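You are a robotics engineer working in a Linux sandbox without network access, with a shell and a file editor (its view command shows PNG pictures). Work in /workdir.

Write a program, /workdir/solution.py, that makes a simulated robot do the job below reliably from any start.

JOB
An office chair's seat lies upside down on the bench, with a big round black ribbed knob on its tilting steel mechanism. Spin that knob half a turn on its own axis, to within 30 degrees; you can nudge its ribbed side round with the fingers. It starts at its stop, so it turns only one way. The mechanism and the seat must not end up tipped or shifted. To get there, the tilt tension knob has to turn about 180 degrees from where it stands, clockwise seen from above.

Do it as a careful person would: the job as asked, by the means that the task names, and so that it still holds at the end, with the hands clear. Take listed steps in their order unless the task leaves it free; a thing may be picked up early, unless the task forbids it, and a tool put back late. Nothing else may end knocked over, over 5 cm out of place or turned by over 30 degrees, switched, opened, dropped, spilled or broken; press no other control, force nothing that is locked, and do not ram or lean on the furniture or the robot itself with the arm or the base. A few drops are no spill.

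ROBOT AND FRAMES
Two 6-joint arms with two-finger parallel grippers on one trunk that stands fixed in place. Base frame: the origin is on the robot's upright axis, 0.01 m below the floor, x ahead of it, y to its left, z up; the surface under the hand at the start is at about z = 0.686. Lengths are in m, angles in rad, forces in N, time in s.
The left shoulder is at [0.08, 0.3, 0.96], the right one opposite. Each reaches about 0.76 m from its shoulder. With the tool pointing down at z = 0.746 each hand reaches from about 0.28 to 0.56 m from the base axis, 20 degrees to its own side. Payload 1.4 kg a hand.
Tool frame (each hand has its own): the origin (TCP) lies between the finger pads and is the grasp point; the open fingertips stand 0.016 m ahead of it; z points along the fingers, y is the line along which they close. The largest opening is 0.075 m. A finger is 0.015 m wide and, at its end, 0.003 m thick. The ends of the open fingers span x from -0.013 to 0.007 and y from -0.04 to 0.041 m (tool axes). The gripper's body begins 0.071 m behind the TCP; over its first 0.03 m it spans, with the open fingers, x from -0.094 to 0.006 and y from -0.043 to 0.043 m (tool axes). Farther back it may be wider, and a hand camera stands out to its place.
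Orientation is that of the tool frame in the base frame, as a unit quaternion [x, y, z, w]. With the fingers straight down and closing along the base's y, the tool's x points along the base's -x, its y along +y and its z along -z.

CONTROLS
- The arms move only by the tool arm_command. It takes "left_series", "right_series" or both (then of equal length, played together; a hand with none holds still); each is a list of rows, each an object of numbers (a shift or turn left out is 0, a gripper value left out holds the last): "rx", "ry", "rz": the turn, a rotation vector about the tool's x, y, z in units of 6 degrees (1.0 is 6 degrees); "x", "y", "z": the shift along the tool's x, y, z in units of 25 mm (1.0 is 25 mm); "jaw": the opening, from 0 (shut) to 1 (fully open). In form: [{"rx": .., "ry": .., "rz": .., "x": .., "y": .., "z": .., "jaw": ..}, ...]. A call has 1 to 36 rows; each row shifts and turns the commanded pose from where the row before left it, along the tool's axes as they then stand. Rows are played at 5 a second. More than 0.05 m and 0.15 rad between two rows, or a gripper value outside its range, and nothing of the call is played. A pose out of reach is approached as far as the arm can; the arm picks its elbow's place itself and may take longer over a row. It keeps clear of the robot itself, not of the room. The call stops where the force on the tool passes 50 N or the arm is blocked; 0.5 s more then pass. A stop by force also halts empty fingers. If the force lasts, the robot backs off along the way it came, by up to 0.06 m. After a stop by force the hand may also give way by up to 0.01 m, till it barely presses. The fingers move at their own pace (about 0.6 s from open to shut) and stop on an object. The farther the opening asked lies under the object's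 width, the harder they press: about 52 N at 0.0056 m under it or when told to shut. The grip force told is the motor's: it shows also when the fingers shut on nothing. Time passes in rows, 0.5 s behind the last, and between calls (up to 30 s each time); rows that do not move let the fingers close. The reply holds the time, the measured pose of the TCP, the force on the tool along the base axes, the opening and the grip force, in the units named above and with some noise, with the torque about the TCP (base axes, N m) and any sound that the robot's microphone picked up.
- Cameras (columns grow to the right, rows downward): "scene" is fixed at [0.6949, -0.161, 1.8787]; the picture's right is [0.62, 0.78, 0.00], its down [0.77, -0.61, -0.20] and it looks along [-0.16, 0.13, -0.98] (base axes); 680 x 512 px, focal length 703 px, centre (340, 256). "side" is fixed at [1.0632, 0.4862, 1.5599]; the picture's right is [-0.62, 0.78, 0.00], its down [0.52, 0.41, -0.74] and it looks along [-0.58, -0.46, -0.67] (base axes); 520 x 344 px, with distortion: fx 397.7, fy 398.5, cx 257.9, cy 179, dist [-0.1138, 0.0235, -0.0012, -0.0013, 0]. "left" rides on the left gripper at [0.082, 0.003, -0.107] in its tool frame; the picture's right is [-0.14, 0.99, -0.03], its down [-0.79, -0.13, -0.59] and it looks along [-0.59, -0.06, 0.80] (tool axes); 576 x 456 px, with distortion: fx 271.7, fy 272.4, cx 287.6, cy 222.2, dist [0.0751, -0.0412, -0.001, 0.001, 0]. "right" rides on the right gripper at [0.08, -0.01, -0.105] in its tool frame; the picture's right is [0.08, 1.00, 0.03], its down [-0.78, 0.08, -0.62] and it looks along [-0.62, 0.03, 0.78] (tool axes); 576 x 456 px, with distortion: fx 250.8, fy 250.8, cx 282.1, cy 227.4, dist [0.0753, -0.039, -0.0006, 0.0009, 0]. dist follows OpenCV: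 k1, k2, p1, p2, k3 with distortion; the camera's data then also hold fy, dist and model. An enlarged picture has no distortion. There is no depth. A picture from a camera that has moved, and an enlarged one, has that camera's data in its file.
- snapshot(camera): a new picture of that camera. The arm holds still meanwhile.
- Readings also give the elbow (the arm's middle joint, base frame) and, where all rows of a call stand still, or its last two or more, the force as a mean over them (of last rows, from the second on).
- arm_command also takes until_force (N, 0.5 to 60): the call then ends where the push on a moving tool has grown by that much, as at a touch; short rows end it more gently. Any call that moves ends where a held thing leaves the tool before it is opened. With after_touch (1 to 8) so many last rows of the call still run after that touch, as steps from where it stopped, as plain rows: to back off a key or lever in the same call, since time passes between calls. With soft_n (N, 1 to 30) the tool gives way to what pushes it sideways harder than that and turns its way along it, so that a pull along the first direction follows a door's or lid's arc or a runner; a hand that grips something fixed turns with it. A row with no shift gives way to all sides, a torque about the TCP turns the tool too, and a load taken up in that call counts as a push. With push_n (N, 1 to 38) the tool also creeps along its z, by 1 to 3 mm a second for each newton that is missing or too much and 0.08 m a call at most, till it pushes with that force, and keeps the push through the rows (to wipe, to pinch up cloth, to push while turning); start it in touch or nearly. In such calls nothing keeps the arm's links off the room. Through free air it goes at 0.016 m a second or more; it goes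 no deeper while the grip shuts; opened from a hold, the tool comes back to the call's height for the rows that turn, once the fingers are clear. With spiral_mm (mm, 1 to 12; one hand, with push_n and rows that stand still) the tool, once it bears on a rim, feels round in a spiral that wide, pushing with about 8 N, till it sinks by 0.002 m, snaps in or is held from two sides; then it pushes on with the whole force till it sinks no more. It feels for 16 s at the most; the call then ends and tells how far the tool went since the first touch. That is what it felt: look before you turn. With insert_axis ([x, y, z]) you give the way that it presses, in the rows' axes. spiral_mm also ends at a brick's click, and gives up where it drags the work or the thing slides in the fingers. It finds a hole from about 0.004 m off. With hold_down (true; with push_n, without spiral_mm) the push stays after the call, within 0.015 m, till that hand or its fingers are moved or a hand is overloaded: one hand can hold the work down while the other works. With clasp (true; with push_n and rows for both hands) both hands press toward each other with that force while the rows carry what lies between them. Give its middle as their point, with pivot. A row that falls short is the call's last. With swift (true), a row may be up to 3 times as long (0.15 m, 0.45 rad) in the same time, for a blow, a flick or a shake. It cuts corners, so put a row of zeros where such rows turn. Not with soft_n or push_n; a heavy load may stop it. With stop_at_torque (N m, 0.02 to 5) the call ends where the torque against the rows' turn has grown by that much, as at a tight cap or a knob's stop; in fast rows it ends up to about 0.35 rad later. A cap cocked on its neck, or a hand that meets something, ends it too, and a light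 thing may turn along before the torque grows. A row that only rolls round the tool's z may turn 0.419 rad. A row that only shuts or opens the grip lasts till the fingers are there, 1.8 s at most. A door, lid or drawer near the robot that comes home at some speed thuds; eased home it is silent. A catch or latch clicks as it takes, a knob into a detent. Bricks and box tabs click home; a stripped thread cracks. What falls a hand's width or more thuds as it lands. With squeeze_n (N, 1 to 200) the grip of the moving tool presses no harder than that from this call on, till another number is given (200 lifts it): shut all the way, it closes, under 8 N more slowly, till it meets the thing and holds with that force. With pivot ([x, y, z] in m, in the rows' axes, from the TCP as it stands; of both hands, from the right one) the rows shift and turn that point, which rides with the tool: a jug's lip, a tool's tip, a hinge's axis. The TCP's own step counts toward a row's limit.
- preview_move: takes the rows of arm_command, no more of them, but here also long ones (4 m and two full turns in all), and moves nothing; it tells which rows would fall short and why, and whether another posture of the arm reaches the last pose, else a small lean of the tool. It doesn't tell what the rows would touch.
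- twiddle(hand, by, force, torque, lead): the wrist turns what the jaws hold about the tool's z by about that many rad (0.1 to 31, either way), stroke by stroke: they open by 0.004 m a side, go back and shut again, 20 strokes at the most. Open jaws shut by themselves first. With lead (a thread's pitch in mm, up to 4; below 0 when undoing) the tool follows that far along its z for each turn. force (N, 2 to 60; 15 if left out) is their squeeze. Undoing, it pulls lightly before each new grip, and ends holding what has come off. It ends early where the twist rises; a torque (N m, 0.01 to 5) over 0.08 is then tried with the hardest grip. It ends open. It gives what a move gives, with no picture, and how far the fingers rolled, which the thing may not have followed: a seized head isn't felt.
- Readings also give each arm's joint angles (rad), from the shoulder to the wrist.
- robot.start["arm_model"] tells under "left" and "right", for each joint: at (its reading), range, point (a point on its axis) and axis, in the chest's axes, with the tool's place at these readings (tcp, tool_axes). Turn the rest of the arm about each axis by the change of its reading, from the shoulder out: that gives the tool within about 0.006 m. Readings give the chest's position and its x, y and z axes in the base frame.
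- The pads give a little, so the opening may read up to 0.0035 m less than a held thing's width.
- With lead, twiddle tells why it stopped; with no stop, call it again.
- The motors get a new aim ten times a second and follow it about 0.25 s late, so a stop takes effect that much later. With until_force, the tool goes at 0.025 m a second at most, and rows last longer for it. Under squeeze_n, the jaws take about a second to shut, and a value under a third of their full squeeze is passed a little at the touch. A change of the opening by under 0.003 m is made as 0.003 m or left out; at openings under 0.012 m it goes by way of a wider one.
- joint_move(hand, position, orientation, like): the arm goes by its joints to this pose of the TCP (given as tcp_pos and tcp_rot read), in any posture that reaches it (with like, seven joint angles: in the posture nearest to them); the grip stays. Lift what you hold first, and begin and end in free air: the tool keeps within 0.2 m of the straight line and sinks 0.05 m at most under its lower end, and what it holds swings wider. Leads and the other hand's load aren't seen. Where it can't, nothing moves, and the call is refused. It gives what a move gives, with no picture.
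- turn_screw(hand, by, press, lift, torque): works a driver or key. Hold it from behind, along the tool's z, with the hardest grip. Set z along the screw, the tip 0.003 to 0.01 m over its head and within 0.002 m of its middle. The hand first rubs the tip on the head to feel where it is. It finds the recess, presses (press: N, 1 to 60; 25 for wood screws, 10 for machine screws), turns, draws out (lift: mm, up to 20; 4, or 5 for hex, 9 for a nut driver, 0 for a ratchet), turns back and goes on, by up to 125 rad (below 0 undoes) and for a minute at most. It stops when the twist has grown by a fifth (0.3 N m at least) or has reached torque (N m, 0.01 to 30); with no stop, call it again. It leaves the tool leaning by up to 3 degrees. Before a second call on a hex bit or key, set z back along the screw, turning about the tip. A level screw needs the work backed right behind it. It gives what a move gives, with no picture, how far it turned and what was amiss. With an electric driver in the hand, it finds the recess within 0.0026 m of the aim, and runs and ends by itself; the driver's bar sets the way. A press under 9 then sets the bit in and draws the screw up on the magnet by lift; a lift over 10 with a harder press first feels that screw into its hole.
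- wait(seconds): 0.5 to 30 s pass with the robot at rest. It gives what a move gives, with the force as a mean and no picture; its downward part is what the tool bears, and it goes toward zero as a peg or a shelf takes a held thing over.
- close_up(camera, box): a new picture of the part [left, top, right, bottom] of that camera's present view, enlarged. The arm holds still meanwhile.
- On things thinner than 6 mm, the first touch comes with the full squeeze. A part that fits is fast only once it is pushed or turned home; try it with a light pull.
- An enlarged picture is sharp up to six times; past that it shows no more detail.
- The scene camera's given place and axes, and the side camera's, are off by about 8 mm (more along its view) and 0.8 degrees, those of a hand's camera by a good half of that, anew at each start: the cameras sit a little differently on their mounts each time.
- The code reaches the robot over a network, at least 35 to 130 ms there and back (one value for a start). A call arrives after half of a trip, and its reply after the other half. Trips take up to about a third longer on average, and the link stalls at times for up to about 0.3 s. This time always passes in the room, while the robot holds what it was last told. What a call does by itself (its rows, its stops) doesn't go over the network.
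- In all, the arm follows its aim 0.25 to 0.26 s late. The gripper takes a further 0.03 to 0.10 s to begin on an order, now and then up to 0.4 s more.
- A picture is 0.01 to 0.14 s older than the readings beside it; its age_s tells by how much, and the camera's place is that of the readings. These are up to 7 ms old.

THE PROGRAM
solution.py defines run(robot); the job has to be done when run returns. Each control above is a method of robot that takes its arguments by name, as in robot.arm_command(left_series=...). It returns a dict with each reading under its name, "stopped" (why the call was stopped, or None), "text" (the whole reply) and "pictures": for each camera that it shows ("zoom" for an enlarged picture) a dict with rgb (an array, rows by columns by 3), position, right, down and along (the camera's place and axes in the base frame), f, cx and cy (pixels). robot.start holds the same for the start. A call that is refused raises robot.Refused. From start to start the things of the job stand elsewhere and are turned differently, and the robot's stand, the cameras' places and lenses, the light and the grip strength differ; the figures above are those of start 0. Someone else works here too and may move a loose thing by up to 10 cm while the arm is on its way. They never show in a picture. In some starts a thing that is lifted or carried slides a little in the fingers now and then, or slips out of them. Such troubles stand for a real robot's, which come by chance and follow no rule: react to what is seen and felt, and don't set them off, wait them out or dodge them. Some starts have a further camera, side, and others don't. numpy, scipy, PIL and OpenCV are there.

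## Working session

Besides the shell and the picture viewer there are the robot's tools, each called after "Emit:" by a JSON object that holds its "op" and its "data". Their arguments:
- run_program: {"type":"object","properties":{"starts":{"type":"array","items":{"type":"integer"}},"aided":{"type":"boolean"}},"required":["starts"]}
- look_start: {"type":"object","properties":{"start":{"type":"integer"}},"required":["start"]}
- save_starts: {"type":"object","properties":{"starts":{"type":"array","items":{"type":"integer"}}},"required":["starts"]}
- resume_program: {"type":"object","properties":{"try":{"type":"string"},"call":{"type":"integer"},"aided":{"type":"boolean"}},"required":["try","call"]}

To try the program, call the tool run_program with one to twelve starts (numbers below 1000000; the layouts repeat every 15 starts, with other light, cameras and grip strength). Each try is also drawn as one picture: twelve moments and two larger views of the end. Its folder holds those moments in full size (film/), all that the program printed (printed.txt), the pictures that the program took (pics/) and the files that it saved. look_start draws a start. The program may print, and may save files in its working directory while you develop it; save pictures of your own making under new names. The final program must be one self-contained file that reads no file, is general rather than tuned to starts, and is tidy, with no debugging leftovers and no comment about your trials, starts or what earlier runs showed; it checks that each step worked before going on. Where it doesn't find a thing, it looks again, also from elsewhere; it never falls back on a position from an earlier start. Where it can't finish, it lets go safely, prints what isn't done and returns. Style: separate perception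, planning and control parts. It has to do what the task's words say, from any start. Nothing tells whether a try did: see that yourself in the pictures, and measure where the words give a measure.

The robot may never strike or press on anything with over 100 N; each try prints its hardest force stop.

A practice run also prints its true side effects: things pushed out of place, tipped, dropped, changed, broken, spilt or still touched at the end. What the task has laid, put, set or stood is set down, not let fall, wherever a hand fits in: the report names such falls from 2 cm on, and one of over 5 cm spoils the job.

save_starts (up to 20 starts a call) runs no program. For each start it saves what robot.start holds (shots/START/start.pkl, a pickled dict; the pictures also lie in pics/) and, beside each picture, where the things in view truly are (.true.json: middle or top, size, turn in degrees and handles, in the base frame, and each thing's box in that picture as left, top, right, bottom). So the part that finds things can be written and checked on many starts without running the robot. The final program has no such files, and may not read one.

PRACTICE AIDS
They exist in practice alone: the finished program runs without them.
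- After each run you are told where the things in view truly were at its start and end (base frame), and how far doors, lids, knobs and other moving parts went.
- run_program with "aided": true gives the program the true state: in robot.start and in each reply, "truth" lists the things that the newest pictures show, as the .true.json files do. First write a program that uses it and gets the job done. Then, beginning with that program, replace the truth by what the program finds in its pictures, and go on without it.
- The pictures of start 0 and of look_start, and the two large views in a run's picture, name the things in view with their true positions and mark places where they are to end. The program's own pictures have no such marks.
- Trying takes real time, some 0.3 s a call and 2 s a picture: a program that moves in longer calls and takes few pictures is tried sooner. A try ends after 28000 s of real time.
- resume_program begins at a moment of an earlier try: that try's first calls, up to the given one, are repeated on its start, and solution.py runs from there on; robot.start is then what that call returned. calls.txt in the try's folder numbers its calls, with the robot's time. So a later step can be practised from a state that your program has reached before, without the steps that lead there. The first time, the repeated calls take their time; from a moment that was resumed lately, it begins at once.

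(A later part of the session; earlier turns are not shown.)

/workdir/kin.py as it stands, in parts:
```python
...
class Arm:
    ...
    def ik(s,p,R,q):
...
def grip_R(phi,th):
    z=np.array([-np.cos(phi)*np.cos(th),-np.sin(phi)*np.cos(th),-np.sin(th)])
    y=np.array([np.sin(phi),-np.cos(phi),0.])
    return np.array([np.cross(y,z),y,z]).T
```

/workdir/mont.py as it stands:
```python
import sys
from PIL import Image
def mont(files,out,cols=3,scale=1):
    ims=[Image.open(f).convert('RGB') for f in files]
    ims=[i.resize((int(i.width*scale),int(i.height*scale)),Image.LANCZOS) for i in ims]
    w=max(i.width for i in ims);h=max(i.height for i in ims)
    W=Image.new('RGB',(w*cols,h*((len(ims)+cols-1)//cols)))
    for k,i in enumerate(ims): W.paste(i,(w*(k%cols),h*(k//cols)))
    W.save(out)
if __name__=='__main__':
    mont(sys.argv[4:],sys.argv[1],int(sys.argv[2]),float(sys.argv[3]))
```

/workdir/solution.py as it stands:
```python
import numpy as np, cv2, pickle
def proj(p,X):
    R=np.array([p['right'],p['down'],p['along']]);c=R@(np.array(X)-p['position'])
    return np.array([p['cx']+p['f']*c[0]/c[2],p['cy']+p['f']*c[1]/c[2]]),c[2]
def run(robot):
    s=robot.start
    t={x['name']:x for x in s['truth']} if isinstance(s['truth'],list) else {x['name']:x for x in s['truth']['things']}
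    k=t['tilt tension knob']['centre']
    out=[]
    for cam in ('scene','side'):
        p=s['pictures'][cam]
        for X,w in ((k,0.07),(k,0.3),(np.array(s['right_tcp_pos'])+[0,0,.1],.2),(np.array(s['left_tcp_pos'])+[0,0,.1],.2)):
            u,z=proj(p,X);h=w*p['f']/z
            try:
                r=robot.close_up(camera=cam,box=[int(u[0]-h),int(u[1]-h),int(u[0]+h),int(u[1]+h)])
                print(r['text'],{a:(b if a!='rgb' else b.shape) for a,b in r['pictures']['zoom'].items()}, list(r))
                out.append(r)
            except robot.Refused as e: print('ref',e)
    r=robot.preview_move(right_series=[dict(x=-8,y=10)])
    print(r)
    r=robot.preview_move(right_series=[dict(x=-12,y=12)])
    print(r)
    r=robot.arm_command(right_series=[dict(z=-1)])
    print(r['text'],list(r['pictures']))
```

```bash
cd /workdir; cat > exp_base.py <<'E'
import cv2, pickle
np.set_printoptions(precision=4,suppress=True,linewidth=200)
def proj(p,X):
    R=np.array([p['right'],p['down'],p['along']]);c=R@(np.array(X)-p['position'])
    return np.array([p['cx']+p['f']*c[0]/c[2],p['cy']+p['f']*c[1]/c[2]]),c[2]
class Ex:
    def __init__(s,robot,hand='right'):
        s.robot=robot;s.hand=hand;s.r=robot.start;s.arm=Arm(s.r,hand)
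        s.p,s.R=s.meas();s.log=[]
        t=s.truth();s.k=np.array(t['tilt tension knob']['pivot']);s.g=np.array(t['gas lift']['centre'])
    def truth(s): return {x['name']:x for x in s.r['truth']}
    def meas(s): return np.array(s.r[s.hand+'_tcp_pos']),Rot.from_quat(s.r[s.hand+'_tcp_rot']).as_matrix()
    def play(s,poses,jaw=None,tag='',**kw):
        rows=[]
        for p,R in poses:
            d=s.R.T@(p-s.p)/0.025;w=np.degrees(Rot.from_matrix(s.R.T@R).as_rotvec())/6
            row=dict(zip(('x','y','z','rx','ry','rz'),map(float,np.r_[d,w])))
            if jaw is not None: row['jaw']=jaw
            rows.append(row);s.p,s.R=p,R
        s.r=s.robot.arm_command(**{s.hand+'_series':rows},**kw);s.say(tag)
    def say(s,tag):
        p,R=s.meas();t=s.truth();h=s.hand;k=t.get('tilt tension knob',{})
        print(tag,'t',s.r['clock'],'err mm',np.round((p-s.p)*1e3,1),'deg',np.round(np.degrees(Rot.from_matrix(R@s.R.T).as_rotvec()),1),'az %.1f'%(np.degrees(np.arctan2(R[0,1],-R[1,1]))%360),'F',s.r[h+'_contact_force'],'T',s.r[h+'_torque'],'op',s.r[h+'_opening'],s.r[h+'_grip_force'],'knob',k.get('now'),k.get('pivot'),s.r['stopped'])
    def line(s,p,R,step=0.02,astep=0.08,**kw):
        w=Rot.from_matrix(R@s.R.T).as_rotvec();n=int(max(1,np.ceil(np.linalg.norm(p-s.p)/step),np.ceil(np.linalg.norm(w)/astep)))
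        s.play([(s.p+(p-s.p)*i/n,Rot.from_rotvec(w*i/n).as_matrix()@s.R) for i in range(1,n+1)],**kw)
    def zoom(s,cam,X,w):
        p=s.robot.start['pictures'][cam];u,z=proj(p,X);h=w*p['f']/z;H,W=p['rgb'].shape[:2]
        return s.robot.close_up(camera=cam,box=[int(max(0,u[0]-h)),int(max(0,u[1]-h)),int(min(W,u[0]+h)),int(min(H,u[1]+h))])
E
cat > e2.py <<'E'
def run(robot):
    e=Ex(robot);th=np.radians(25);k=e.k+[0,0,.005]
    R=grip_R(np.radians(260),th)
    e.line(e.p+[0,0,.08],e.R,tag='up')
    e.line(e.p,e.R,tag='hold')
    e.line(k-0.12*R[:,2]+[0,0,.02],R,tag='pre')
    e.line(e.p,e.R,tag='hold')
    e.line(e.p,e.R,tag='hold')
    robot.snapshot(camera='right');e.zoom('scene',e.p,.16);e.zoom('side',e.p,.16)
    e.line(k-0.06*R[:,2],R,tag='pre2',step=.01)
    robot.snapshot(camera='right');e.zoom('scene',k,.1);e.zoom('side',k,.1)
E
cat kin.py exp_base.py e2.py > solution.py
```

```text
(no output)
```

Emit:
{"op": "run_program", "data": {"starts": [0], "aided": true}}

```text
start 0: the program ran to its end; ended at 12 s after 12 calls; force stops 0; side effects: none; picture: runs/003_start0/film.png
truly, at the start (base frame, m): tilt tension knob middle [0.585, -0.04, 0.839], turned to 0.0 degrees (shut 0.0, open 720.0); chair seat middle [0.536, -0.012, 0.728], turned 61.0 degrees; left-hand loop armrest middle [0.487, -0.511, 0.741], turned -113.0 degrees; seat height lever middle [0.611, 0.176, 0.802], turned to -0.0 degrees (shut 0.0, open 9.0); machine screw middle [0.513, -0.093, 0.763], turned -129.0 degrees; machine screw middle [0.465, -0.481, 0.691], turned -146.0 degrees; machine screw middle [0.458, -0.504, 0.691], turned 102.0 degrees; small trim screw middle [0.505, -0.484, 0.688], turned -91.0 degrees; machine screw middle [0.44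, -0.539, 0.691], turned 72.0 degrees; machine screw middle [0.482, -0.536, 0.691], turned -8.0 degrees; right-hand loop armrest middle [0.453, -0.545, 0.728], turned -115.0 degrees; gas lift middle [0.511, 0.001, 0.888], turned 45.0 degrees; tilt housing middle [0.548, -0.019, 0.788], turned to -0.0 degrees (shut 0.0, open 10.0); chair tilt mechanism middle [0.531, -0.01, 0.777], turned 61.0 degrees; small trim screw middle [0.466, -0.582, 0.688], turned -161.0 degrees; long cross-head screwdriver middle [0.686, 0.024, 0.77], turned 137.0 degrees
truly, at the end (base frame, m): tilt tension knob middle [0.585, -0.04, 0.839], turned to 0.0 degrees (shut 0.0, open 720.0); chair seat middle [0.536, -0.012, 0.728], turned 61.0 degrees; gas lift middle [0.511, 0.001, 0.888], turned 45.0 degrees; tilt housing middle [0.548, -0.019, 0.788], turned to -0.0 degrees (shut 0.0, open 10.0); machine screw middle [0.513, -0.093, 0.763], turned -129.0 degrees; chair tilt mechanism middle [0.531, -0.01, 0.777], turned 61.0 degrees; machine screw middle [0.651, -0.02, 0.768], turned 61.0 degrees; long cross-head screwdriver middle [0.686, 0.024, 0.77], turned 137.0 degrees; gas lift outer tube middle [0.511, 0.001, 1.064], slid to -0.0 (shut 0.0, open 0.097); seat height lever middle [0.611, 0.176, 0.802], turned to -0.0 degrees (shut 0.0, open 9.0); mobile phone middle [0.795, -0.276, 0.69], turned 136.0 degrees; short cross-head screwdriver middle [0.924, -0.117, 0.699], turned -139.0 degrees; left-hand loop armrest middle [0.487, -0.511, 0.741], turned -113.0 degrees; machine screw middle [0.932, 0.051, 0.694], turned 177.0 degrees; machine screw middle [0.465, -0.481, 0.691], turned -146.0 degrees; machine screw middle [0.958, 0.033, 0.694], turned 22.0 degrees
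truly, parts that move: tilt tension knob turns from 0 (shut) to 720 (open) degrees: 0 at the start, 0 to 0 on the way, 0 at the end; seat height lever turns from 0 (shut) to 9 (open) degrees: -0 at the start, -0 to -0 on the way, -0 at the end; tilt housing turns from 0 (shut) to 10 (open) degrees: -0 at the start, -0 to -0 on the way, -0 at the end; gas lift outer tube slides from 0 (shut) to 97 (open) mm: -0 at the start, -0 to -0 on the way, -0 at the end
up t 1.4 err mm [-2.6 -1.3 -7. ] deg [ 0.   1.  -0.1] az 179.9 F [-1.9, -0.5, -2.7] T [-0.03, -0.05, -0.01] op 0.0749 0.0 knob 0.0 [0.585, -0.04, 0.843] None
hold t 2.2 err mm [-2.4 -0.9 -7. ] deg [-0.   0.9 -0. ] az 180.0 F [-0.5, 0.8, -1.2] T [0.0, -0.08, -0.03] op 0.0749 0.1 knob 0.0 [0.585, -0.04, 0.843] None
pre t 7.3 err mm [-0.2 -2.8  1.9] deg [-0.4 -0.  -0.4] az 259.6 F [-9.5, 0.5, -0.3] T [-0.03, -0.06, -0.04] op 0.0749 0.1 knob 0.0 [0.585, -0.04, 0.843] None
hold t 8.1 err mm [-0.2 -2.9  2. ] deg [-0.4 -0.  -0.4] az 259.6 F [-6.7, 0.3, -0.5] T [-0.02, 0.02, 0.01] op 0.0749 0.0 knob 0.0 [0.585, -0.04, 0.843] None
hold t 8.9 err mm [-0.2 -2.9  2. ] deg [-0.4 -0.  -0.4] az 259.6 F [-6.7, -0.5, -0.3] T [-0.04, -0.03, -0.04] op 0.0749 0.2 knob 0.0 [0.585, -0.04, 0.843] None
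pre2 t 11.6 err mm [ 1.4 -1.5  9.1] deg [ 0.5 -1.1  0.1] az 260.1 F [0.7, -0.3, 3.3] T [0.03, 0.04, 0.07] op 0.0749 0.0 knob 0.0 [0.585, -0.04, 0.843] None
```

```bash
cd /workdir; python mont.py a.png 3 1 runs/003_start0/pics/00[1-9]*.png
```

```text
(no output)
```

View /workdir/a.png

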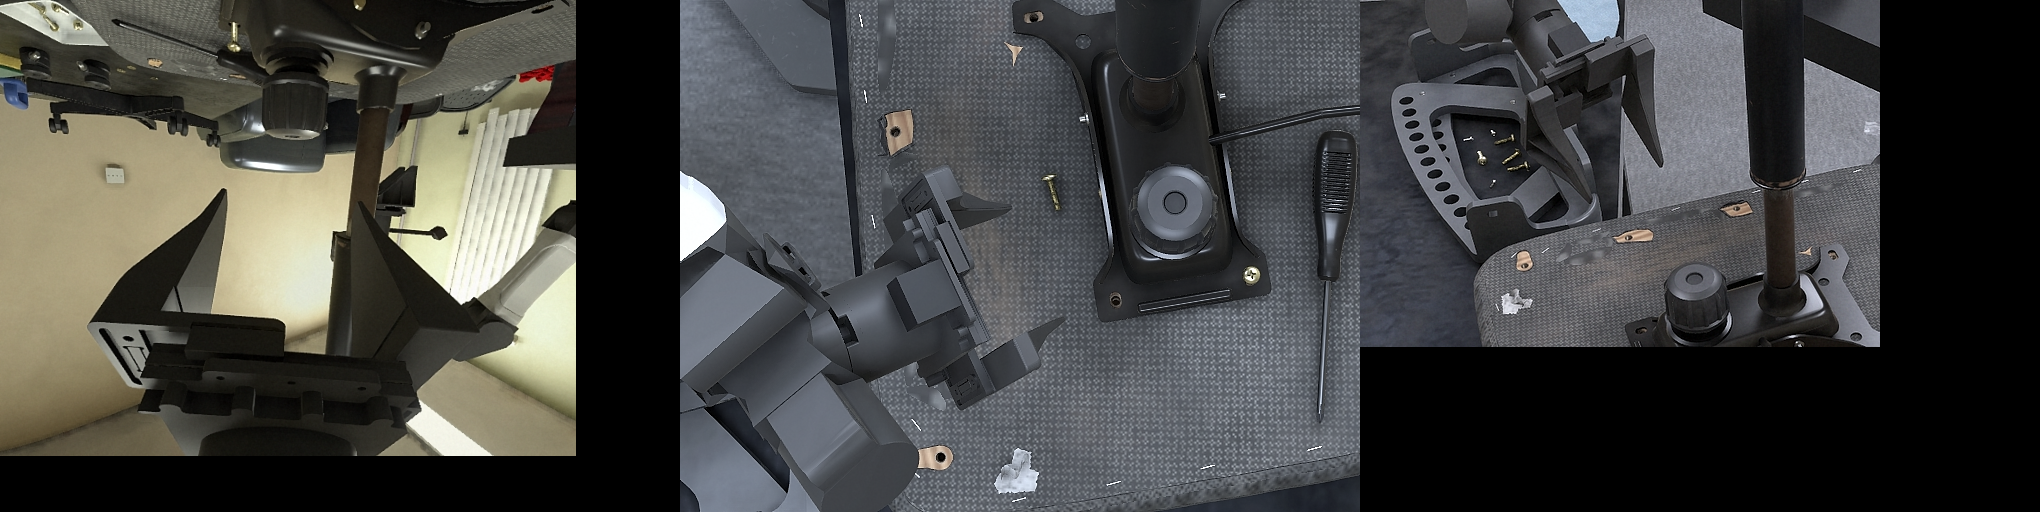

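```bash
cd /workdir; ls runs/003_start0/pics/; python mont.py a.png 3 1.0 runs/003_start0/pics/01*.png
```

```text
000_left.json
000_left.png
000_right.json
000_right.png
000_scene.json
000_scene.png
000_side.json
000_side.png
007_right.json
007_right.png
008_zoom.json
008_zoom.png
009_zoom.json
009_zoom.png
011_right.json
011_right.png
012_zoom.json
012_zoom.png
013_zoom.json
013_zoom.png
```

View /workdir/a.png

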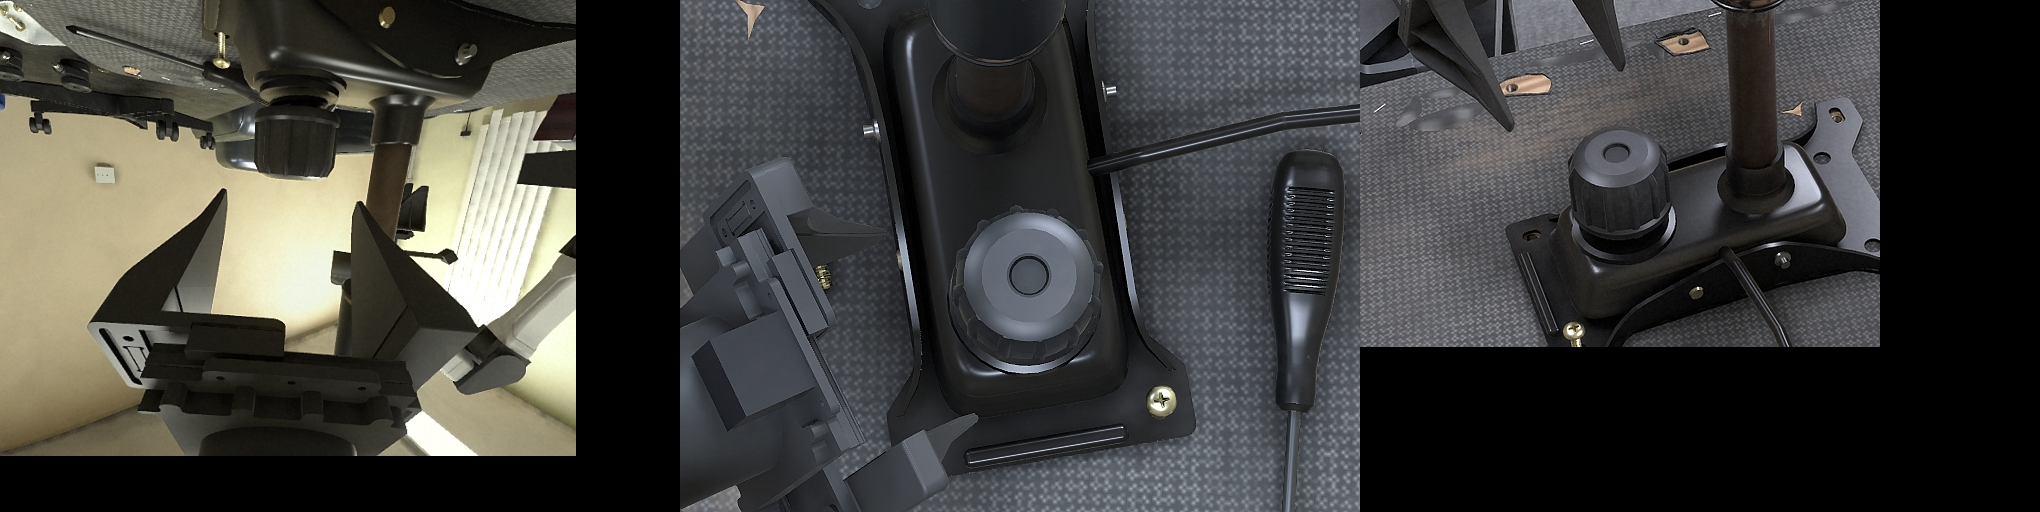

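```bash
cd /workdir; cat > util.py <<'E'
import numpy as np, cv2, json
def load(f):
    p=json.load(open(f.replace('.png','.json')));p['rgb']=cv2.imread(f)[:,:,::-1].copy();return p
def pr(p,X):
    R=np.array([p['right'],p['down'],p['along']]);c=(np.atleast_2d(X)-p['position'])@R.T
    K=np.array([[p['f'],0,p['cx']],[0,p.get('fy',p['f']),p['cy']],[0,0,1.]])
    return cv2.projectPoints(c,np.zeros(3),np.zeros(3),K,np.array(p.get('dist',np.zeros(5)),float))[0][:,0]
def gam(i,g=.6): return (255*(i/255.)**g).astype(np.uint8)
def level_view(p,X,half=.06,n=720):
    # image on the upright plane through X that faces the camera
    X=np.array(X);d=X-p['position'];d[2]=0;d/=np.linalg.norm(d);r=np.cross(d,[0,0,1])
    a=np.linspace(-half,half,n);U,V=np.meshgrid(a,-a)
    P=X+U[...,None]*r+V[...,None]*np.array([0,0,1]);uv=pr(p,P.reshape(-1,3)).reshape(n,n,2).astype(np.float32)
    return cv2.remap(p['rgb'],uv[...,0],uv[...,1],cv2.INTER_CUBIC)
def top_view(p,X,half=.06,n=720):
    a=np.linspace(-half,half,n);U,V=np.meshgrid(a,-a)
    P=np.array(X)+np.dstack([U,V,0*U]);uv=pr(p,P.reshape(-1,3)).reshape(n,n,2).astype(np.float32)
    return cv2.remap(p['rgb'],uv[...,0],uv[...,1],cv2.INTER_CUBIC)
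def grid(i,step=60):
    i=i.copy()
    for a in range(0,i.shape[0],step):
        for b in range(0,i.shape[1],step): cv2.circle(i,(b,a),1,(255,0,0),-1)
    cv2.circle(i,(i.shape[1]//2,i.shape[0]//2),3,(0,255,0),-1)
    return i
def save(f,i): cv2.imwrite(f,i[:,:,::-1])
E
python -c "
from util import *
k=[.585,-.04,.843]
d='runs/003_start0/pics/'
ims=[level_view(load(d+f),k) for f in ('007_right.png','011_right.png')]+[top_view(load('runs/002_start0/pics/001_zoom.png'),[.585,-.04,.868])]
save('a.png',np.hstack([grid(gam(i)) for i in ims]))
print(load(d+'011_right.png')['position'],load(d+'007_right.png')['position'])
"
```

```text
[0.5655, -0.2241, 0.8528] [0.5526, -0.2794, 0.8931]
```

View /workdir/a.png

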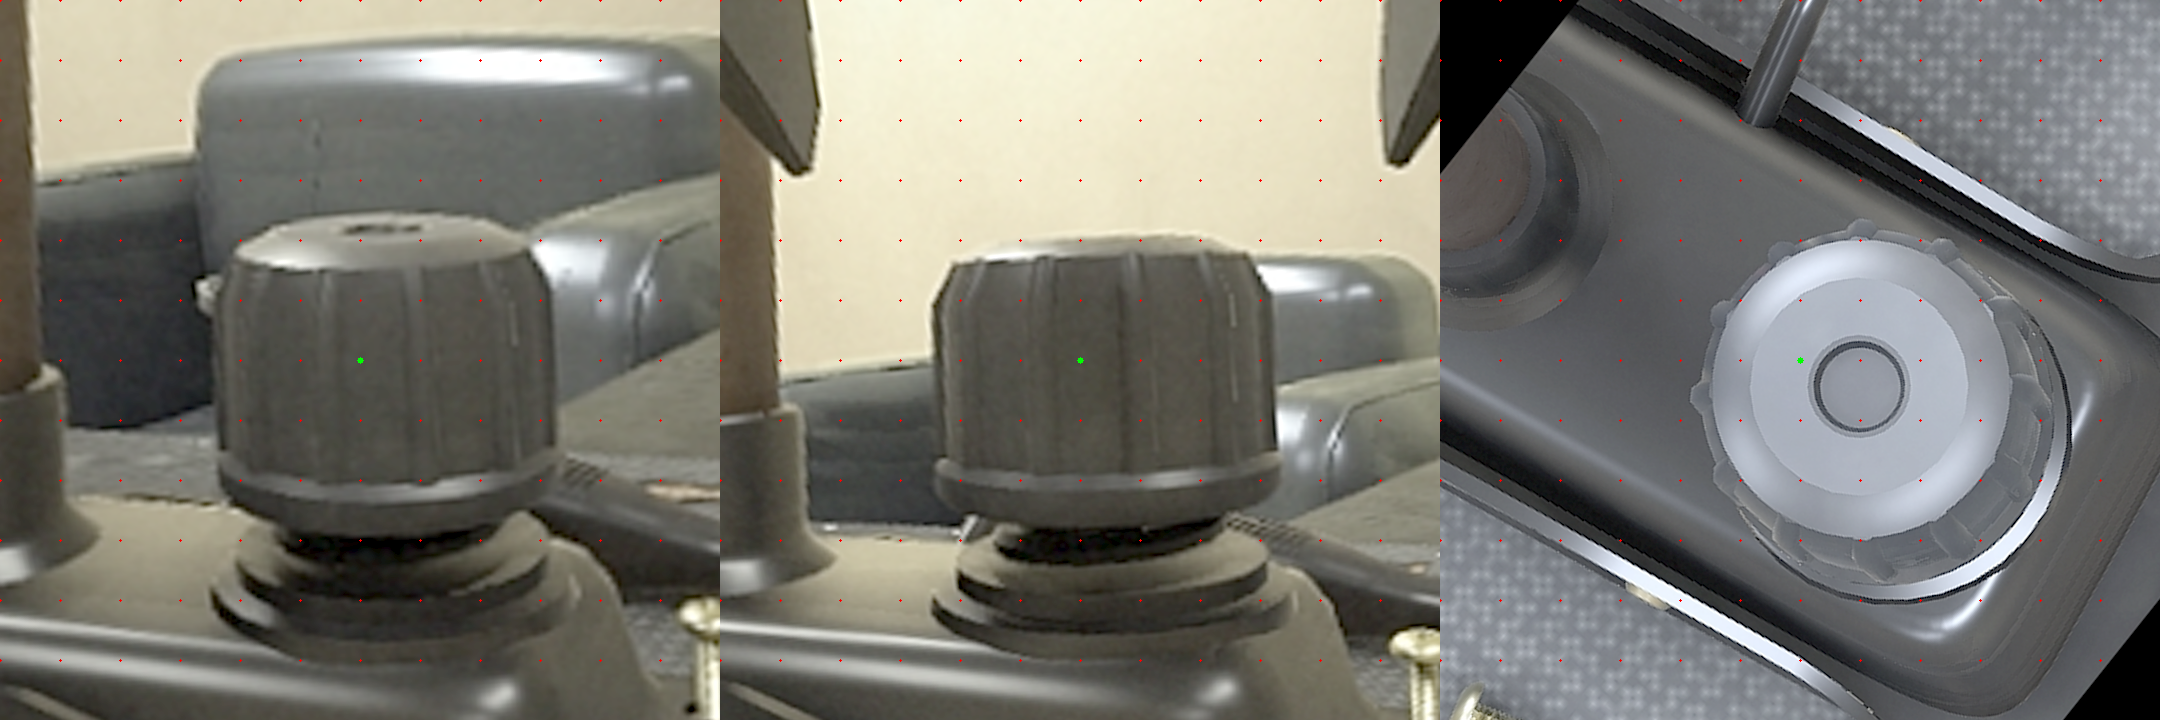

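```bash
cd /workdir; cat >> exp_base.py <<'E'
    def q(s): return np.array(s.r[s.hand+'_joint angles'])[s.arm.idx]
    def qerr(s):
        qc=s.arm.ik(s.p,s.R,s.q());p,R=s.meas();qm=s.arm.ik(p,R,s.q())
        if qc is not None and qm is not None: print('      q',s.q(),'q-qcmd',np.round((qm-qc)*1e3),'model',np.round((qm-s.q())*1e3))
    def settle(s,p,R,n=3):
        for i in range(n):
            pm,Rm=s.meas();d=p-pm;w=Rot.from_matrix(R@Rm.T).as_rotvec()
            if np.linalg.norm(d)<0.0015: break
            s.play([(s.p+d,Rot.from_rotvec(w).as_matrix()@s.R)],tag='settle');s.qerr()
    def mech(s):
        t=s.truth();print('      ',[(n,t[n].get('centre'),t[n].get('yaw'),t[n].get('tilt'),t[n].get('now')) for n in ('chair tilt mechanism','chair seat','tilt housing','gas lift') if n in t])
E
cat > e2.py <<'E'
def run(robot):
    e=Ex(robot);th=np.radians(25);k=e.k+[0.004,0,0.0]
    R=grip_R(np.radians(260),th)
    e.line(e.p+[0,0,.08],e.R,tag='up');e.qerr()
    e.line(k-0.12*R[:,2]+[0,0,.02],R,tag='pre');e.qerr()
    e.line(k-0.06*R[:,2],R,tag='pre2',step=.01);e.qerr()
    e.settle(k-0.06*R[:,2],R)
    e.line(e.p+0.06*R[:,2],e.R,tag='in',step=.006);e.qerr()
    e.settle(k,R)
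    robot.snapshot(camera='right');e.zoom('scene',k,.08);e.zoom('side',k,.1)
    def swing(a,tag):
        p0,R0=e.p,e.R
        e.play([(p0,Rot.from_rotvec([0,0,np.radians(a)*i/5]).as_matrix()@R0) for i in range(1,6)],tag=tag);e.qerr();e.mech()
    for rep in range(2):
        e.play([(e.p,e.R)],jaw=0,squeeze_n=25,tag='shut');e.qerr()
        robot.snapshot(camera='right');e.zoom('scene',k,.08);e.zoom('side',k,.1)
        for i in range(3): swing(-10,'turn')
        robot.snapshot(camera='right');e.zoom('scene',k,.08);e.zoom('side',k,.1)
        e.play([(e.p,e.R)],jaw=1,tag='open');e.qerr()
        for i in range(3): swing(10,'back')
    robot.snapshot(camera='right');e.zoom('scene',k,.08);e.zoom('side',k,.1)
E
cat kin.py exp_base.py e2.py > solution.py
```

```text
(no output)
```

Emit:
{"op": "run_program", "data": {"starts": [0], "aided": true}}

```text
start 0: the program ran to its end; ended at 44 s after 44 calls; force stops 0; side effects: the hand isn't clear of tension knob; picture: runs/004_start0/film.png
truly, at the start (base frame, m): tilt tension knob middle [0.585, -0.04, 0.839], turned to 0.0 degrees (shut 0.0, open 720.0); chair seat middle [0.536, -0.012, 0.728], turned 61.0 degrees; left-hand loop armrest middle [0.487, -0.511, 0.741], turned -113.0 degrees; seat height lever middle [0.611, 0.176, 0.802], turned to -0.0 degrees (shut 0.0, open 9.0); machine screw middle [0.513, -0.093, 0.763], turned -129.0 degrees; machine screw middle [0.465, -0.481, 0.691], turned -146.0 degrees; machine screw middle [0.458, -0.504, 0.691], turned 102.0 degrees; small trim screw middle [0.505, -0.484, 0.688], turned -91.0 degrees; machine screw middle [0.44, -0.539, 0.691], turned 72.0 degrees; machine screw middle [0.482, -0.536, 0.691], turned -8.0 degrees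; right-hand loop armrest middle [0.453, -0.545, 0.728], turned -115.0 degrees; gas lift middle [0.511, 0.001, 0.888], turned 45.0 degrees; tilt housing middle [0.548, -0.019, 0.788], turned to -0.0 degrees (shut 0.0, open 10.0); chair tilt mechanism middle [0.531, -0.01, 0.777], turned 61.0 degrees; small trim screw middle [0.466, -0.582, 0.688], turned -161.0 degrees; long cross-head screwdriver middle [0.686, 0.024, 0.77], turned 137.0 degrees
truly, at the end (base frame, m): tilt tension knob middle [0.585, -0.04, 0.839], turned to 54.8 degrees (shut 0.0, open 720.0); chair seat middle [0.536, -0.012, 0.728], turned 61.0 degrees; tilt housing middle [0.548, -0.019, 0.788], turned to -0.0 degrees (shut 0.0, open 10.0); chair tilt mechanism middle [0.531, -0.01, 0.777], turned 61.0 degrees; machine screw middle [0.651, -0.02, 0.768], turned 61.0 degrees; gas lift middle [0.51, 0.001, 0.888], turned 45.0 degrees; machine screw middle [0.513, -0.093, 0.763], turned -129.0 degrees; long cross-head screwdriver middle [0.686, 0.024, 0.77], turned 137.0 degrees; seat height lever middle [0.611, 0.175, 0.802], turned to -0.0 degrees (shut 0.0, open 9.0); gas lift outer tube middle [0.51, 0.001, 1.064], slid to -0.0 (shut 0.0, open 0.097); mobile phone middle [0.795, -0.276, 0.69], turned 136.0 degrees; short cross-head screwdriver middle [0.924, -0.117, 0.699], turned -139.0 degrees; machine screw middle [0.932, 0.051, 0.694], turned 177.0 degrees; machine screw middle [0.958, 0.033, 0.694], turned 22.0 degrees; screw tray middle [0.954, 0.064, 0.697], turned 81.0 degrees; machine screw middle [0.953, 0.094, 0.694], turned 142.0 degrees
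truly, parts that move: tilt tension knob turns from 0 (shut) to 720 (open) degrees: 0 at the start, 0 to 54.8 on the way, 54.8 at the end; seat height lever turns from 0 (shut) to 9 (open) degrees: -0 at the start, -0 to -0 on the way, -0 at the end; tilt housing turns from 0 (shut) to 10 (open) degrees: -0 at the start, -0 to -0 on the way, -0 at the end; gas lift outer tube slides from 0 (shut) to 97 (open) mm: -0 at the start, -0 to -0 on the way, -0 at the end
-0.012, 0.728], 61.0, 0, None), ('tilt housing', [0.548, -0.019, 0.788], None, None, -0.0), ('gas lift', [0.51, 0.001, 0.888], 45.0, 0, None)]
turn t 36.6 err mm [1.4 3.6 3.6] deg [ 0.5 -1.8  1.7] az 231.6 F [2.7, 0.8, -0.1] T [-0.22, -0.05, 0.08] op 0.0589 25.8 knob 54.7 [0.585, -0.04, 0.843] None
      q [ 0.34   0.808  1.693 -0.447  1.063 -0.25 ] q-qcmd [ -0.   4.  -2. -26. -25. -18.] model [-1.  0. -1. -1. -0. -0.]
       [('chair tilt mechanism', [0.531, -0.01, 0.777], 61.0, 0, None), ('chair seat', [0.536, -0.012, 0.728], 61.0, 0, None), ('tilt housing', [0.548, -0.019, 0.788], None, None, -0.0), ('gas lift', [0.51, 0.001, 0.888], 45.0, 0, None)]
open t 38.3 err mm [2.4 1.8 2.9] deg [ 0.4 -1.2  0.4] az 230.4 F [1.1, 0.6, -0.5] T [0.01, -0.11, 0.09] op 0.0749 0.0 knob 54.8 [0.585, -0.04, 0.843] None
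      q [ 0.34   0.806  1.693 -0.443  1.082 -0.236] q-qcmd [  0.   3.  -1. -22.  -5.  -4.] model [ 0.  1. -1. -1. -0. -0.]
back t 39.9 err mm [-0.7  1.8  4. ] deg [ 0.3 -0.5 -0.2] az 239.8 F [-9.0, -1.8, 1.1] T [0.01, -0.06, -0.11] op 0.0749 0.1 knob 54.8 [0.585, -0.04, 0.843] None
      q [ 0.305  0.833  1.604 -0.304  0.909 -0.354] q-qcmd [  4. -11.  11. -14.   5.   7.] model [ 1.  0. -1.  1.  1. -1.]
       [('chair tilt mechanism', [0.531, -0.01, 0.777], 61.0, 0, None), ('chair seat', [0.536, -0.012, 0.728], 61.0, 0, None), ('tilt housing', [0.548, -0.019, 0.788], None, None, -0.0), ('gas lift', [0.51, 0.001, 0.888], 45.0, 0, None)]
back t 41.5 err mm [0.  0.9 4.5] deg [ 0.1 -0.2 -0.3] az 249.6 F [-7.0, -1.4, 1.5] T [0.03, -0.06, -0.06] op 0.0749 0.2 knob 54.8 [0.585, -0.04, 0.843] None
      q [ 0.274  0.892  1.45  -0.093  0.744 -0.518] q-qcmd [  2. -12.   5.  -3.   6.   7.] model [-0. -0. -1.  4.  1. -2.]
       [('chair tilt mechanism', [0.531, -0.01, 0.777], 61.0, 0, None), ('chair seat', [0.536, -0.012, 0.728], 61.0, 0, None), ('tilt housing', [0.548, -0.019, 0.788], None, None, -0.0), ('gas lift', [0.51, 0.001, 0.888], 45.0, 0, None)]
back t 43.2 err mm [-0.3  1.7  3.6] deg [ 0.2 -0.4 -0.5] az 259.5 F [-8.9, -0.6, 1.7] T [-0.06, -0.02, -0.08] op 0.0749 0.0 knob 54.8 [0.585, -0.04, 0.843] None
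      q [ 0.253  0.981  1.243  0.192  0.604 -0.733] q-qcmd [  4. -14.  19. -25.   6.  17.] model [ 0.  0. -2. -1.  1.  1.]
       [('chair tilt mechanism', [0.531, -0.01, 0.777], 61.0, 0, None), ('chair seat', [0.536, -0.012, 0.728], 61.0, 0, None), ('tilt housing', [0.548, -0.019, 0.788], None, None, -0.0), ('gas lift', [0.51, 0.001, 0.888], 45.0, 0, None)]
```

```bash
cd /workdir; grep -v 'chair tilt' runs/004_start0/printed.txt | head -44; python mont.py a.png 3 0.9 $(ls runs/004_start0/pics/*.png | grep -v 000_ | sed -n '4,9p')
```

```text
up t 1.4 err mm [-2.5 -0.8 -6.4] deg [-0.   0.8 -0. ] az 180.0 F [0.5, -0.7, -1.7] T [-0.02, -0.03, 0.02] op 0.0749 0.0 knob 0.0 [0.585, -0.04, 0.843] None
      q [-0.007  0.429  1.391  1.333  1.576 -0.005] q-qcmd [ -2.   4.  22. -12.   0.  -2.] model [ 1. -1.  2. -0.  1. -1.]
pre t 6.4 err mm [-1.  -2.8  2.3] deg [-0.2 -0.4 -0.7] az 259.3 F [-9.7, 1.3, -1.2] T [-0.09, -0.07, -0.1] op 0.0749 0.1 knob 0.0 [0.585, -0.04, 0.843] None
      q [ 0.042  0.78   1.251  0.654  0.492 -1.07 ] q-qcmd [ -4. -21.  29. -24.   7.  12.] model [ 1. -2.  2. -2.  1.  2.]
pre2 t 8.7 err mm [ 1.8 -0.9  8.2] deg [ 0.5 -0.9  0. ] az 260.0 F [-1.3, -1.7, 2.3] T [0.01, 0.04, 0.0] op 0.0749 0.0 knob 0.0 [0.585, -0.04, 0.843] None
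      q [ 0.148  0.869  1.286  0.365  0.531 -0.892] q-qcmd [ -4. -13.   0.  -4.  -8.   1.] model [ 1.  1. -1.  1.  0. -1.]
settle t 9.5 err mm [ 1.4 -1.8  7.1] deg [ 0.6 -0.9 -0. ] az 259.9 F [-3.4, 0.8, 1.1] T [0.07, -0.06, 0.01] op 0.0749 0.1 knob 0.0 [0.585, -0.04, 0.843] None
      q [ 0.15   0.885  1.288  0.368  0.538 -0.895] q-qcmd [ -6. -15.   8. -11. -10.   1.] model [ 1. -2.  3. -5. -1.  2.]
settle t 10.3 err mm [ 0.6 -2.1  5.8] deg [ 0.8 -0.7 -0.1] az 260.0 F [-3.2, -0.5, 0.6] T [0.04, -0.05, 0.03] op 0.0749 0.2 knob 0.0 [0.585, -0.04, 0.843] None
      q [ 0.152  0.885  1.288  0.368  0.538 -0.894] q-qcmd [ -7. -15.  15. -19. -14.   4.] model [-0. -2.  4. -6. -3.  3.]
settle t 11.2 err mm [-0.6 -1.7  3.7] deg [ 0.6 -0.3 -0.2] az 259.9 F [-6.7, -1.0, 0.3] T [0.06, -0.02, 0.02] op 0.0749 0.0 knob 0.0 [0.585, -0.04, 0.843] None
      q [ 0.154  0.887  1.281  0.38   0.543 -0.894] q-qcmd [ -5. -13.  17. -15. -10.   6.] model [ 1. -2.  4. -6.  0.  3.]
in t 13.8 err mm [-2.3 -0.8  3.7] deg [0.2 0.1 0.2] az 260.2 F [-5.6, -2.0, 0.5] T [0.03, 0.01, 0.07] op 0.0749 0.1 knob 0.0 [0.585, -0.04, 0.843] None
      q [ 0.255  0.991  1.208  0.239  0.604 -0.756] q-qcmd [ -2. -13.  11.   4.  -7.  -1.] model [ 1.  1. -2.  3.  1. -0.]
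settle t 14.6 err mm [0.8 0.9 5.5] deg [ 0.3 -0.8  0.1] az 259.9 F [2.2, 0.1, 1.5] T [-0.05, 0.07, 0.01] op 0.0749 0.0 knob 0.0 [0.585, -0.04, 0.843] None
      q [ 0.253  0.991  1.208  0.202  0.604 -0.75 ] q-qcmd [  1. -11.   5.  -8.  -2.   0.] model [ 1. -1.  3. -3.  1.  2.]
settle t 15.4 err mm [2.7 1.7 6.5] deg [ 0.2 -1.1  0.1] az 260.0 F [4.0, 0.3, 1.4] T [-0.03, 0.04, 0.0] op 0.0749 0.0 knob 0.0 [0.585, -0.04, 0.843] None
      q [ 0.253  0.991  1.208  0.211  0.604 -0.75 ] q-qcmd [ 2. -8. -5. -6.  2. -1.] model [-0.  0. -1.  3. -0. -0.]
settle t 16.3 err mm [2.9 2.  4.9] deg [ 0.  -1.1 -0. ] az 259.9 F [2.1, -0.6, 0.3] T [-0.02, -0.02, 0.03] op 0.0749 0.1 knob 0.0 [0.585, -0.04, 0.843] None
      q [ 0.253  0.991  1.213  0.213  0.604 -0.75 ] q-qcmd [ 3. -5. -4. -9.  6.  0.] model [-0. -0.  3. -4.  0.  1.]
shut t 18.1 err mm [1.3 1.4 3.4] deg [ 0.2 -0.4 -0. ] az 259.9 F [-5.3, -0.6, 1.6] T [0.02, 0.11, 0.01] op 0.0593 25.7 knob 0.0 [0.585, -0.04, 0.843] None
      q [ 0.251  0.991  1.218  0.213  0.599 -0.747] q-qcmd [ 2. -4. -3. -4.  1.  3.] model [ 0.  2. -0.  1.  0.  1.]
turn t 20.1 err mm [0.3 3.7 3.6] deg [ 1.1 -1.   1.3] az 251.3 F [9.7, 1.3, -0.1] T [0.14, 0.03, 0.19] op 0.0593 25.6 knob 8.3 [0.585, -0.04, 0.843] None
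      q [ 0.271  0.908  1.436 -0.099  0.712 -0.536] q-qcmd [  1.   4.  -6. -14. -26.  -6.] model [ 1. -1.  2. -2.  1.  3.]
turn t 21.8 err mm [0.6 3.1 3. ] deg [ 1.1 -1.1  1.7] az 241.6 F [5.1, -0.1, 0.5] T [-0.11, -0.05, 0.06] op 0.0593 26.0 knob 17.8 [0.585, -0.04, 0.843] None
      q [ 0.298  0.85   1.588 -0.311  0.873 -0.37 ] q-qcmd [ -3.   7.  -5. -20. -34.  -9.] model [ 1.  1. -1.  3. -2. -1.]
turn t 23.4 err mm [0.4 3.4 2.8] deg [ 0.7 -1.2  2. ] az 232.0 F [5.2, 0.8, 0.2] T [0.0, -0.22, 0.21] op 0.0593 25.5 knob 27.4 [0.585, -0.04, 0.843] None
      q [ 0.337  0.81   1.688 -0.436  1.052 -0.246] q-qcmd [ -3.   6.  -5. -17. -36. -16.] model [-0. -0.  0. -2. -1. -1.]
open t 24.8 err mm [2.9 0.7 1.3] deg [ 0.4 -1.   0.5] az 230.4 F [0.4, -0.1, 0.0] T [-0.01, -0.14, 0.11] op 0.0749 0.2 knob 27.5 [0.585, -0.04, 0.843] None
      q [ 0.337  0.812  1.688 -0.436  1.079 -0.237] q-qcmd [ -3.   7.  -5. -17. -10.  -5.] model [-0. -1. -0. -2. -2. -0.]
back t 26.4 err mm [-1.5  2.4  5.1] deg [ 0.4 -0.2 -0.4] az 239.5 F [-5.7, -1.2, 1.1] T [0.04, -0.03, -0.07] op 0.0749 0.0 knob 27.5 [0.585, -0.04, 0.843] None
      q [ 0.307  0.829  1.606 -0.302  0.911 -0.349] q-qcmd [  6. -15.  14. -14.   7.  15.] model [ 0.  0. -0. -1.  1.  2.]
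back t 28.1 err mm [-0.4  0.8  3.8] deg [ 0.3 -0.5 -0.4] az 249.6 F [-5.0, -0.5, 1.6] T [0.0, -0.04, -0.06] op 0.0749 0.1 knob 27.5 [0.585, -0.04, 0.843] None
      q [ 0.272  0.89   1.463 -0.112  0.744 -0.515] q-qcmd [  2. -13.  18. -23.   5.  12.] model [ 1.  0. -1.  1. -0. -0.]
back t 29.7 err mm [-0.3  2.4  4.4] deg [ 0.  -0.2 -0.4] az 259.5 F [-7.6, -0.1, 0.9] T [-0.03, -0.05, -0.09] op 0.0749 0.1 knob 27.5 [0.585, -0.04, 0.843] None
      q [ 0.255  0.983  1.234  0.201  0.607 -0.733] q-qcmd [  5. -13.  11. -14.   9.  16.] model [-0. -1. -1.  2. -0.  1.]
shut t 31.4 err mm [1.5 2.2 4.9] deg [-0.1 -1.  -0.1] az 259.8 F [1.8, -0.8, 0.7] T [-0.33, -0.45, -0.23] op 0.0589 26.0 knob 27.1 [0.585, -0.04, 0.843] None
      q [ 0.253  0.986  1.225  0.208  0.607 -0.749] q-qcmd [  5. -11.   5. -11.  10.   1.] model [ 2. -1.  1. -1.  1.  1.]
turn t 33.4 err mm [1.1 3.6 4.3] deg [ 1.1 -1.7  1.9] az 251.8 F [5.6, 0.3, 1.2] T [-0.18, -0.14, 0.01] op 0.0589 25.3 knob 34.6 [0.585, -0.04, 0.843] None
      q [ 0.271  0.908  1.436 -0.103  0.707 -0.546] q-qcmd [ -1.   5.  -8. -15. -32. -19.] model [-0.  0. -0.  1. -0. -1.]
turn t 35.0 err mm [1.2 3.6 4. ] deg [ 0.7 -1.7  2. ] az 242.0 F [5.5, 0.5, 0.0] T [-0.17, -0.17, 0.05] op 0.0589 25.9 knob 44.4 [0.585, -0.04, 0.843] None
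      q [ 0.3    0.848  1.585 -0.307  0.873 -0.382] q-qcmd [ -1.   5.  -8. -17. -33. -22.] model [ 0.  1. -0.  1. -1. -2.]
turn t 36.6 err mm [1.4 3.6 3.6] deg [ 0.5 -1.8  1.7] az 231.6 F [2.7, 0.8, -0.1] T [-0.22, -0.05, 0.08] op 0.0589 25.8 knob 54.7 [0.585, -0.04, 0.843] None
      q [ 0.34   0.808  1.693 -0.447  1.063 -0.25 ] q-qcmd [ -0.   4.  -2. -26. -25. -18.] model [-1.  0. -1. -1. -0. -0.]
```

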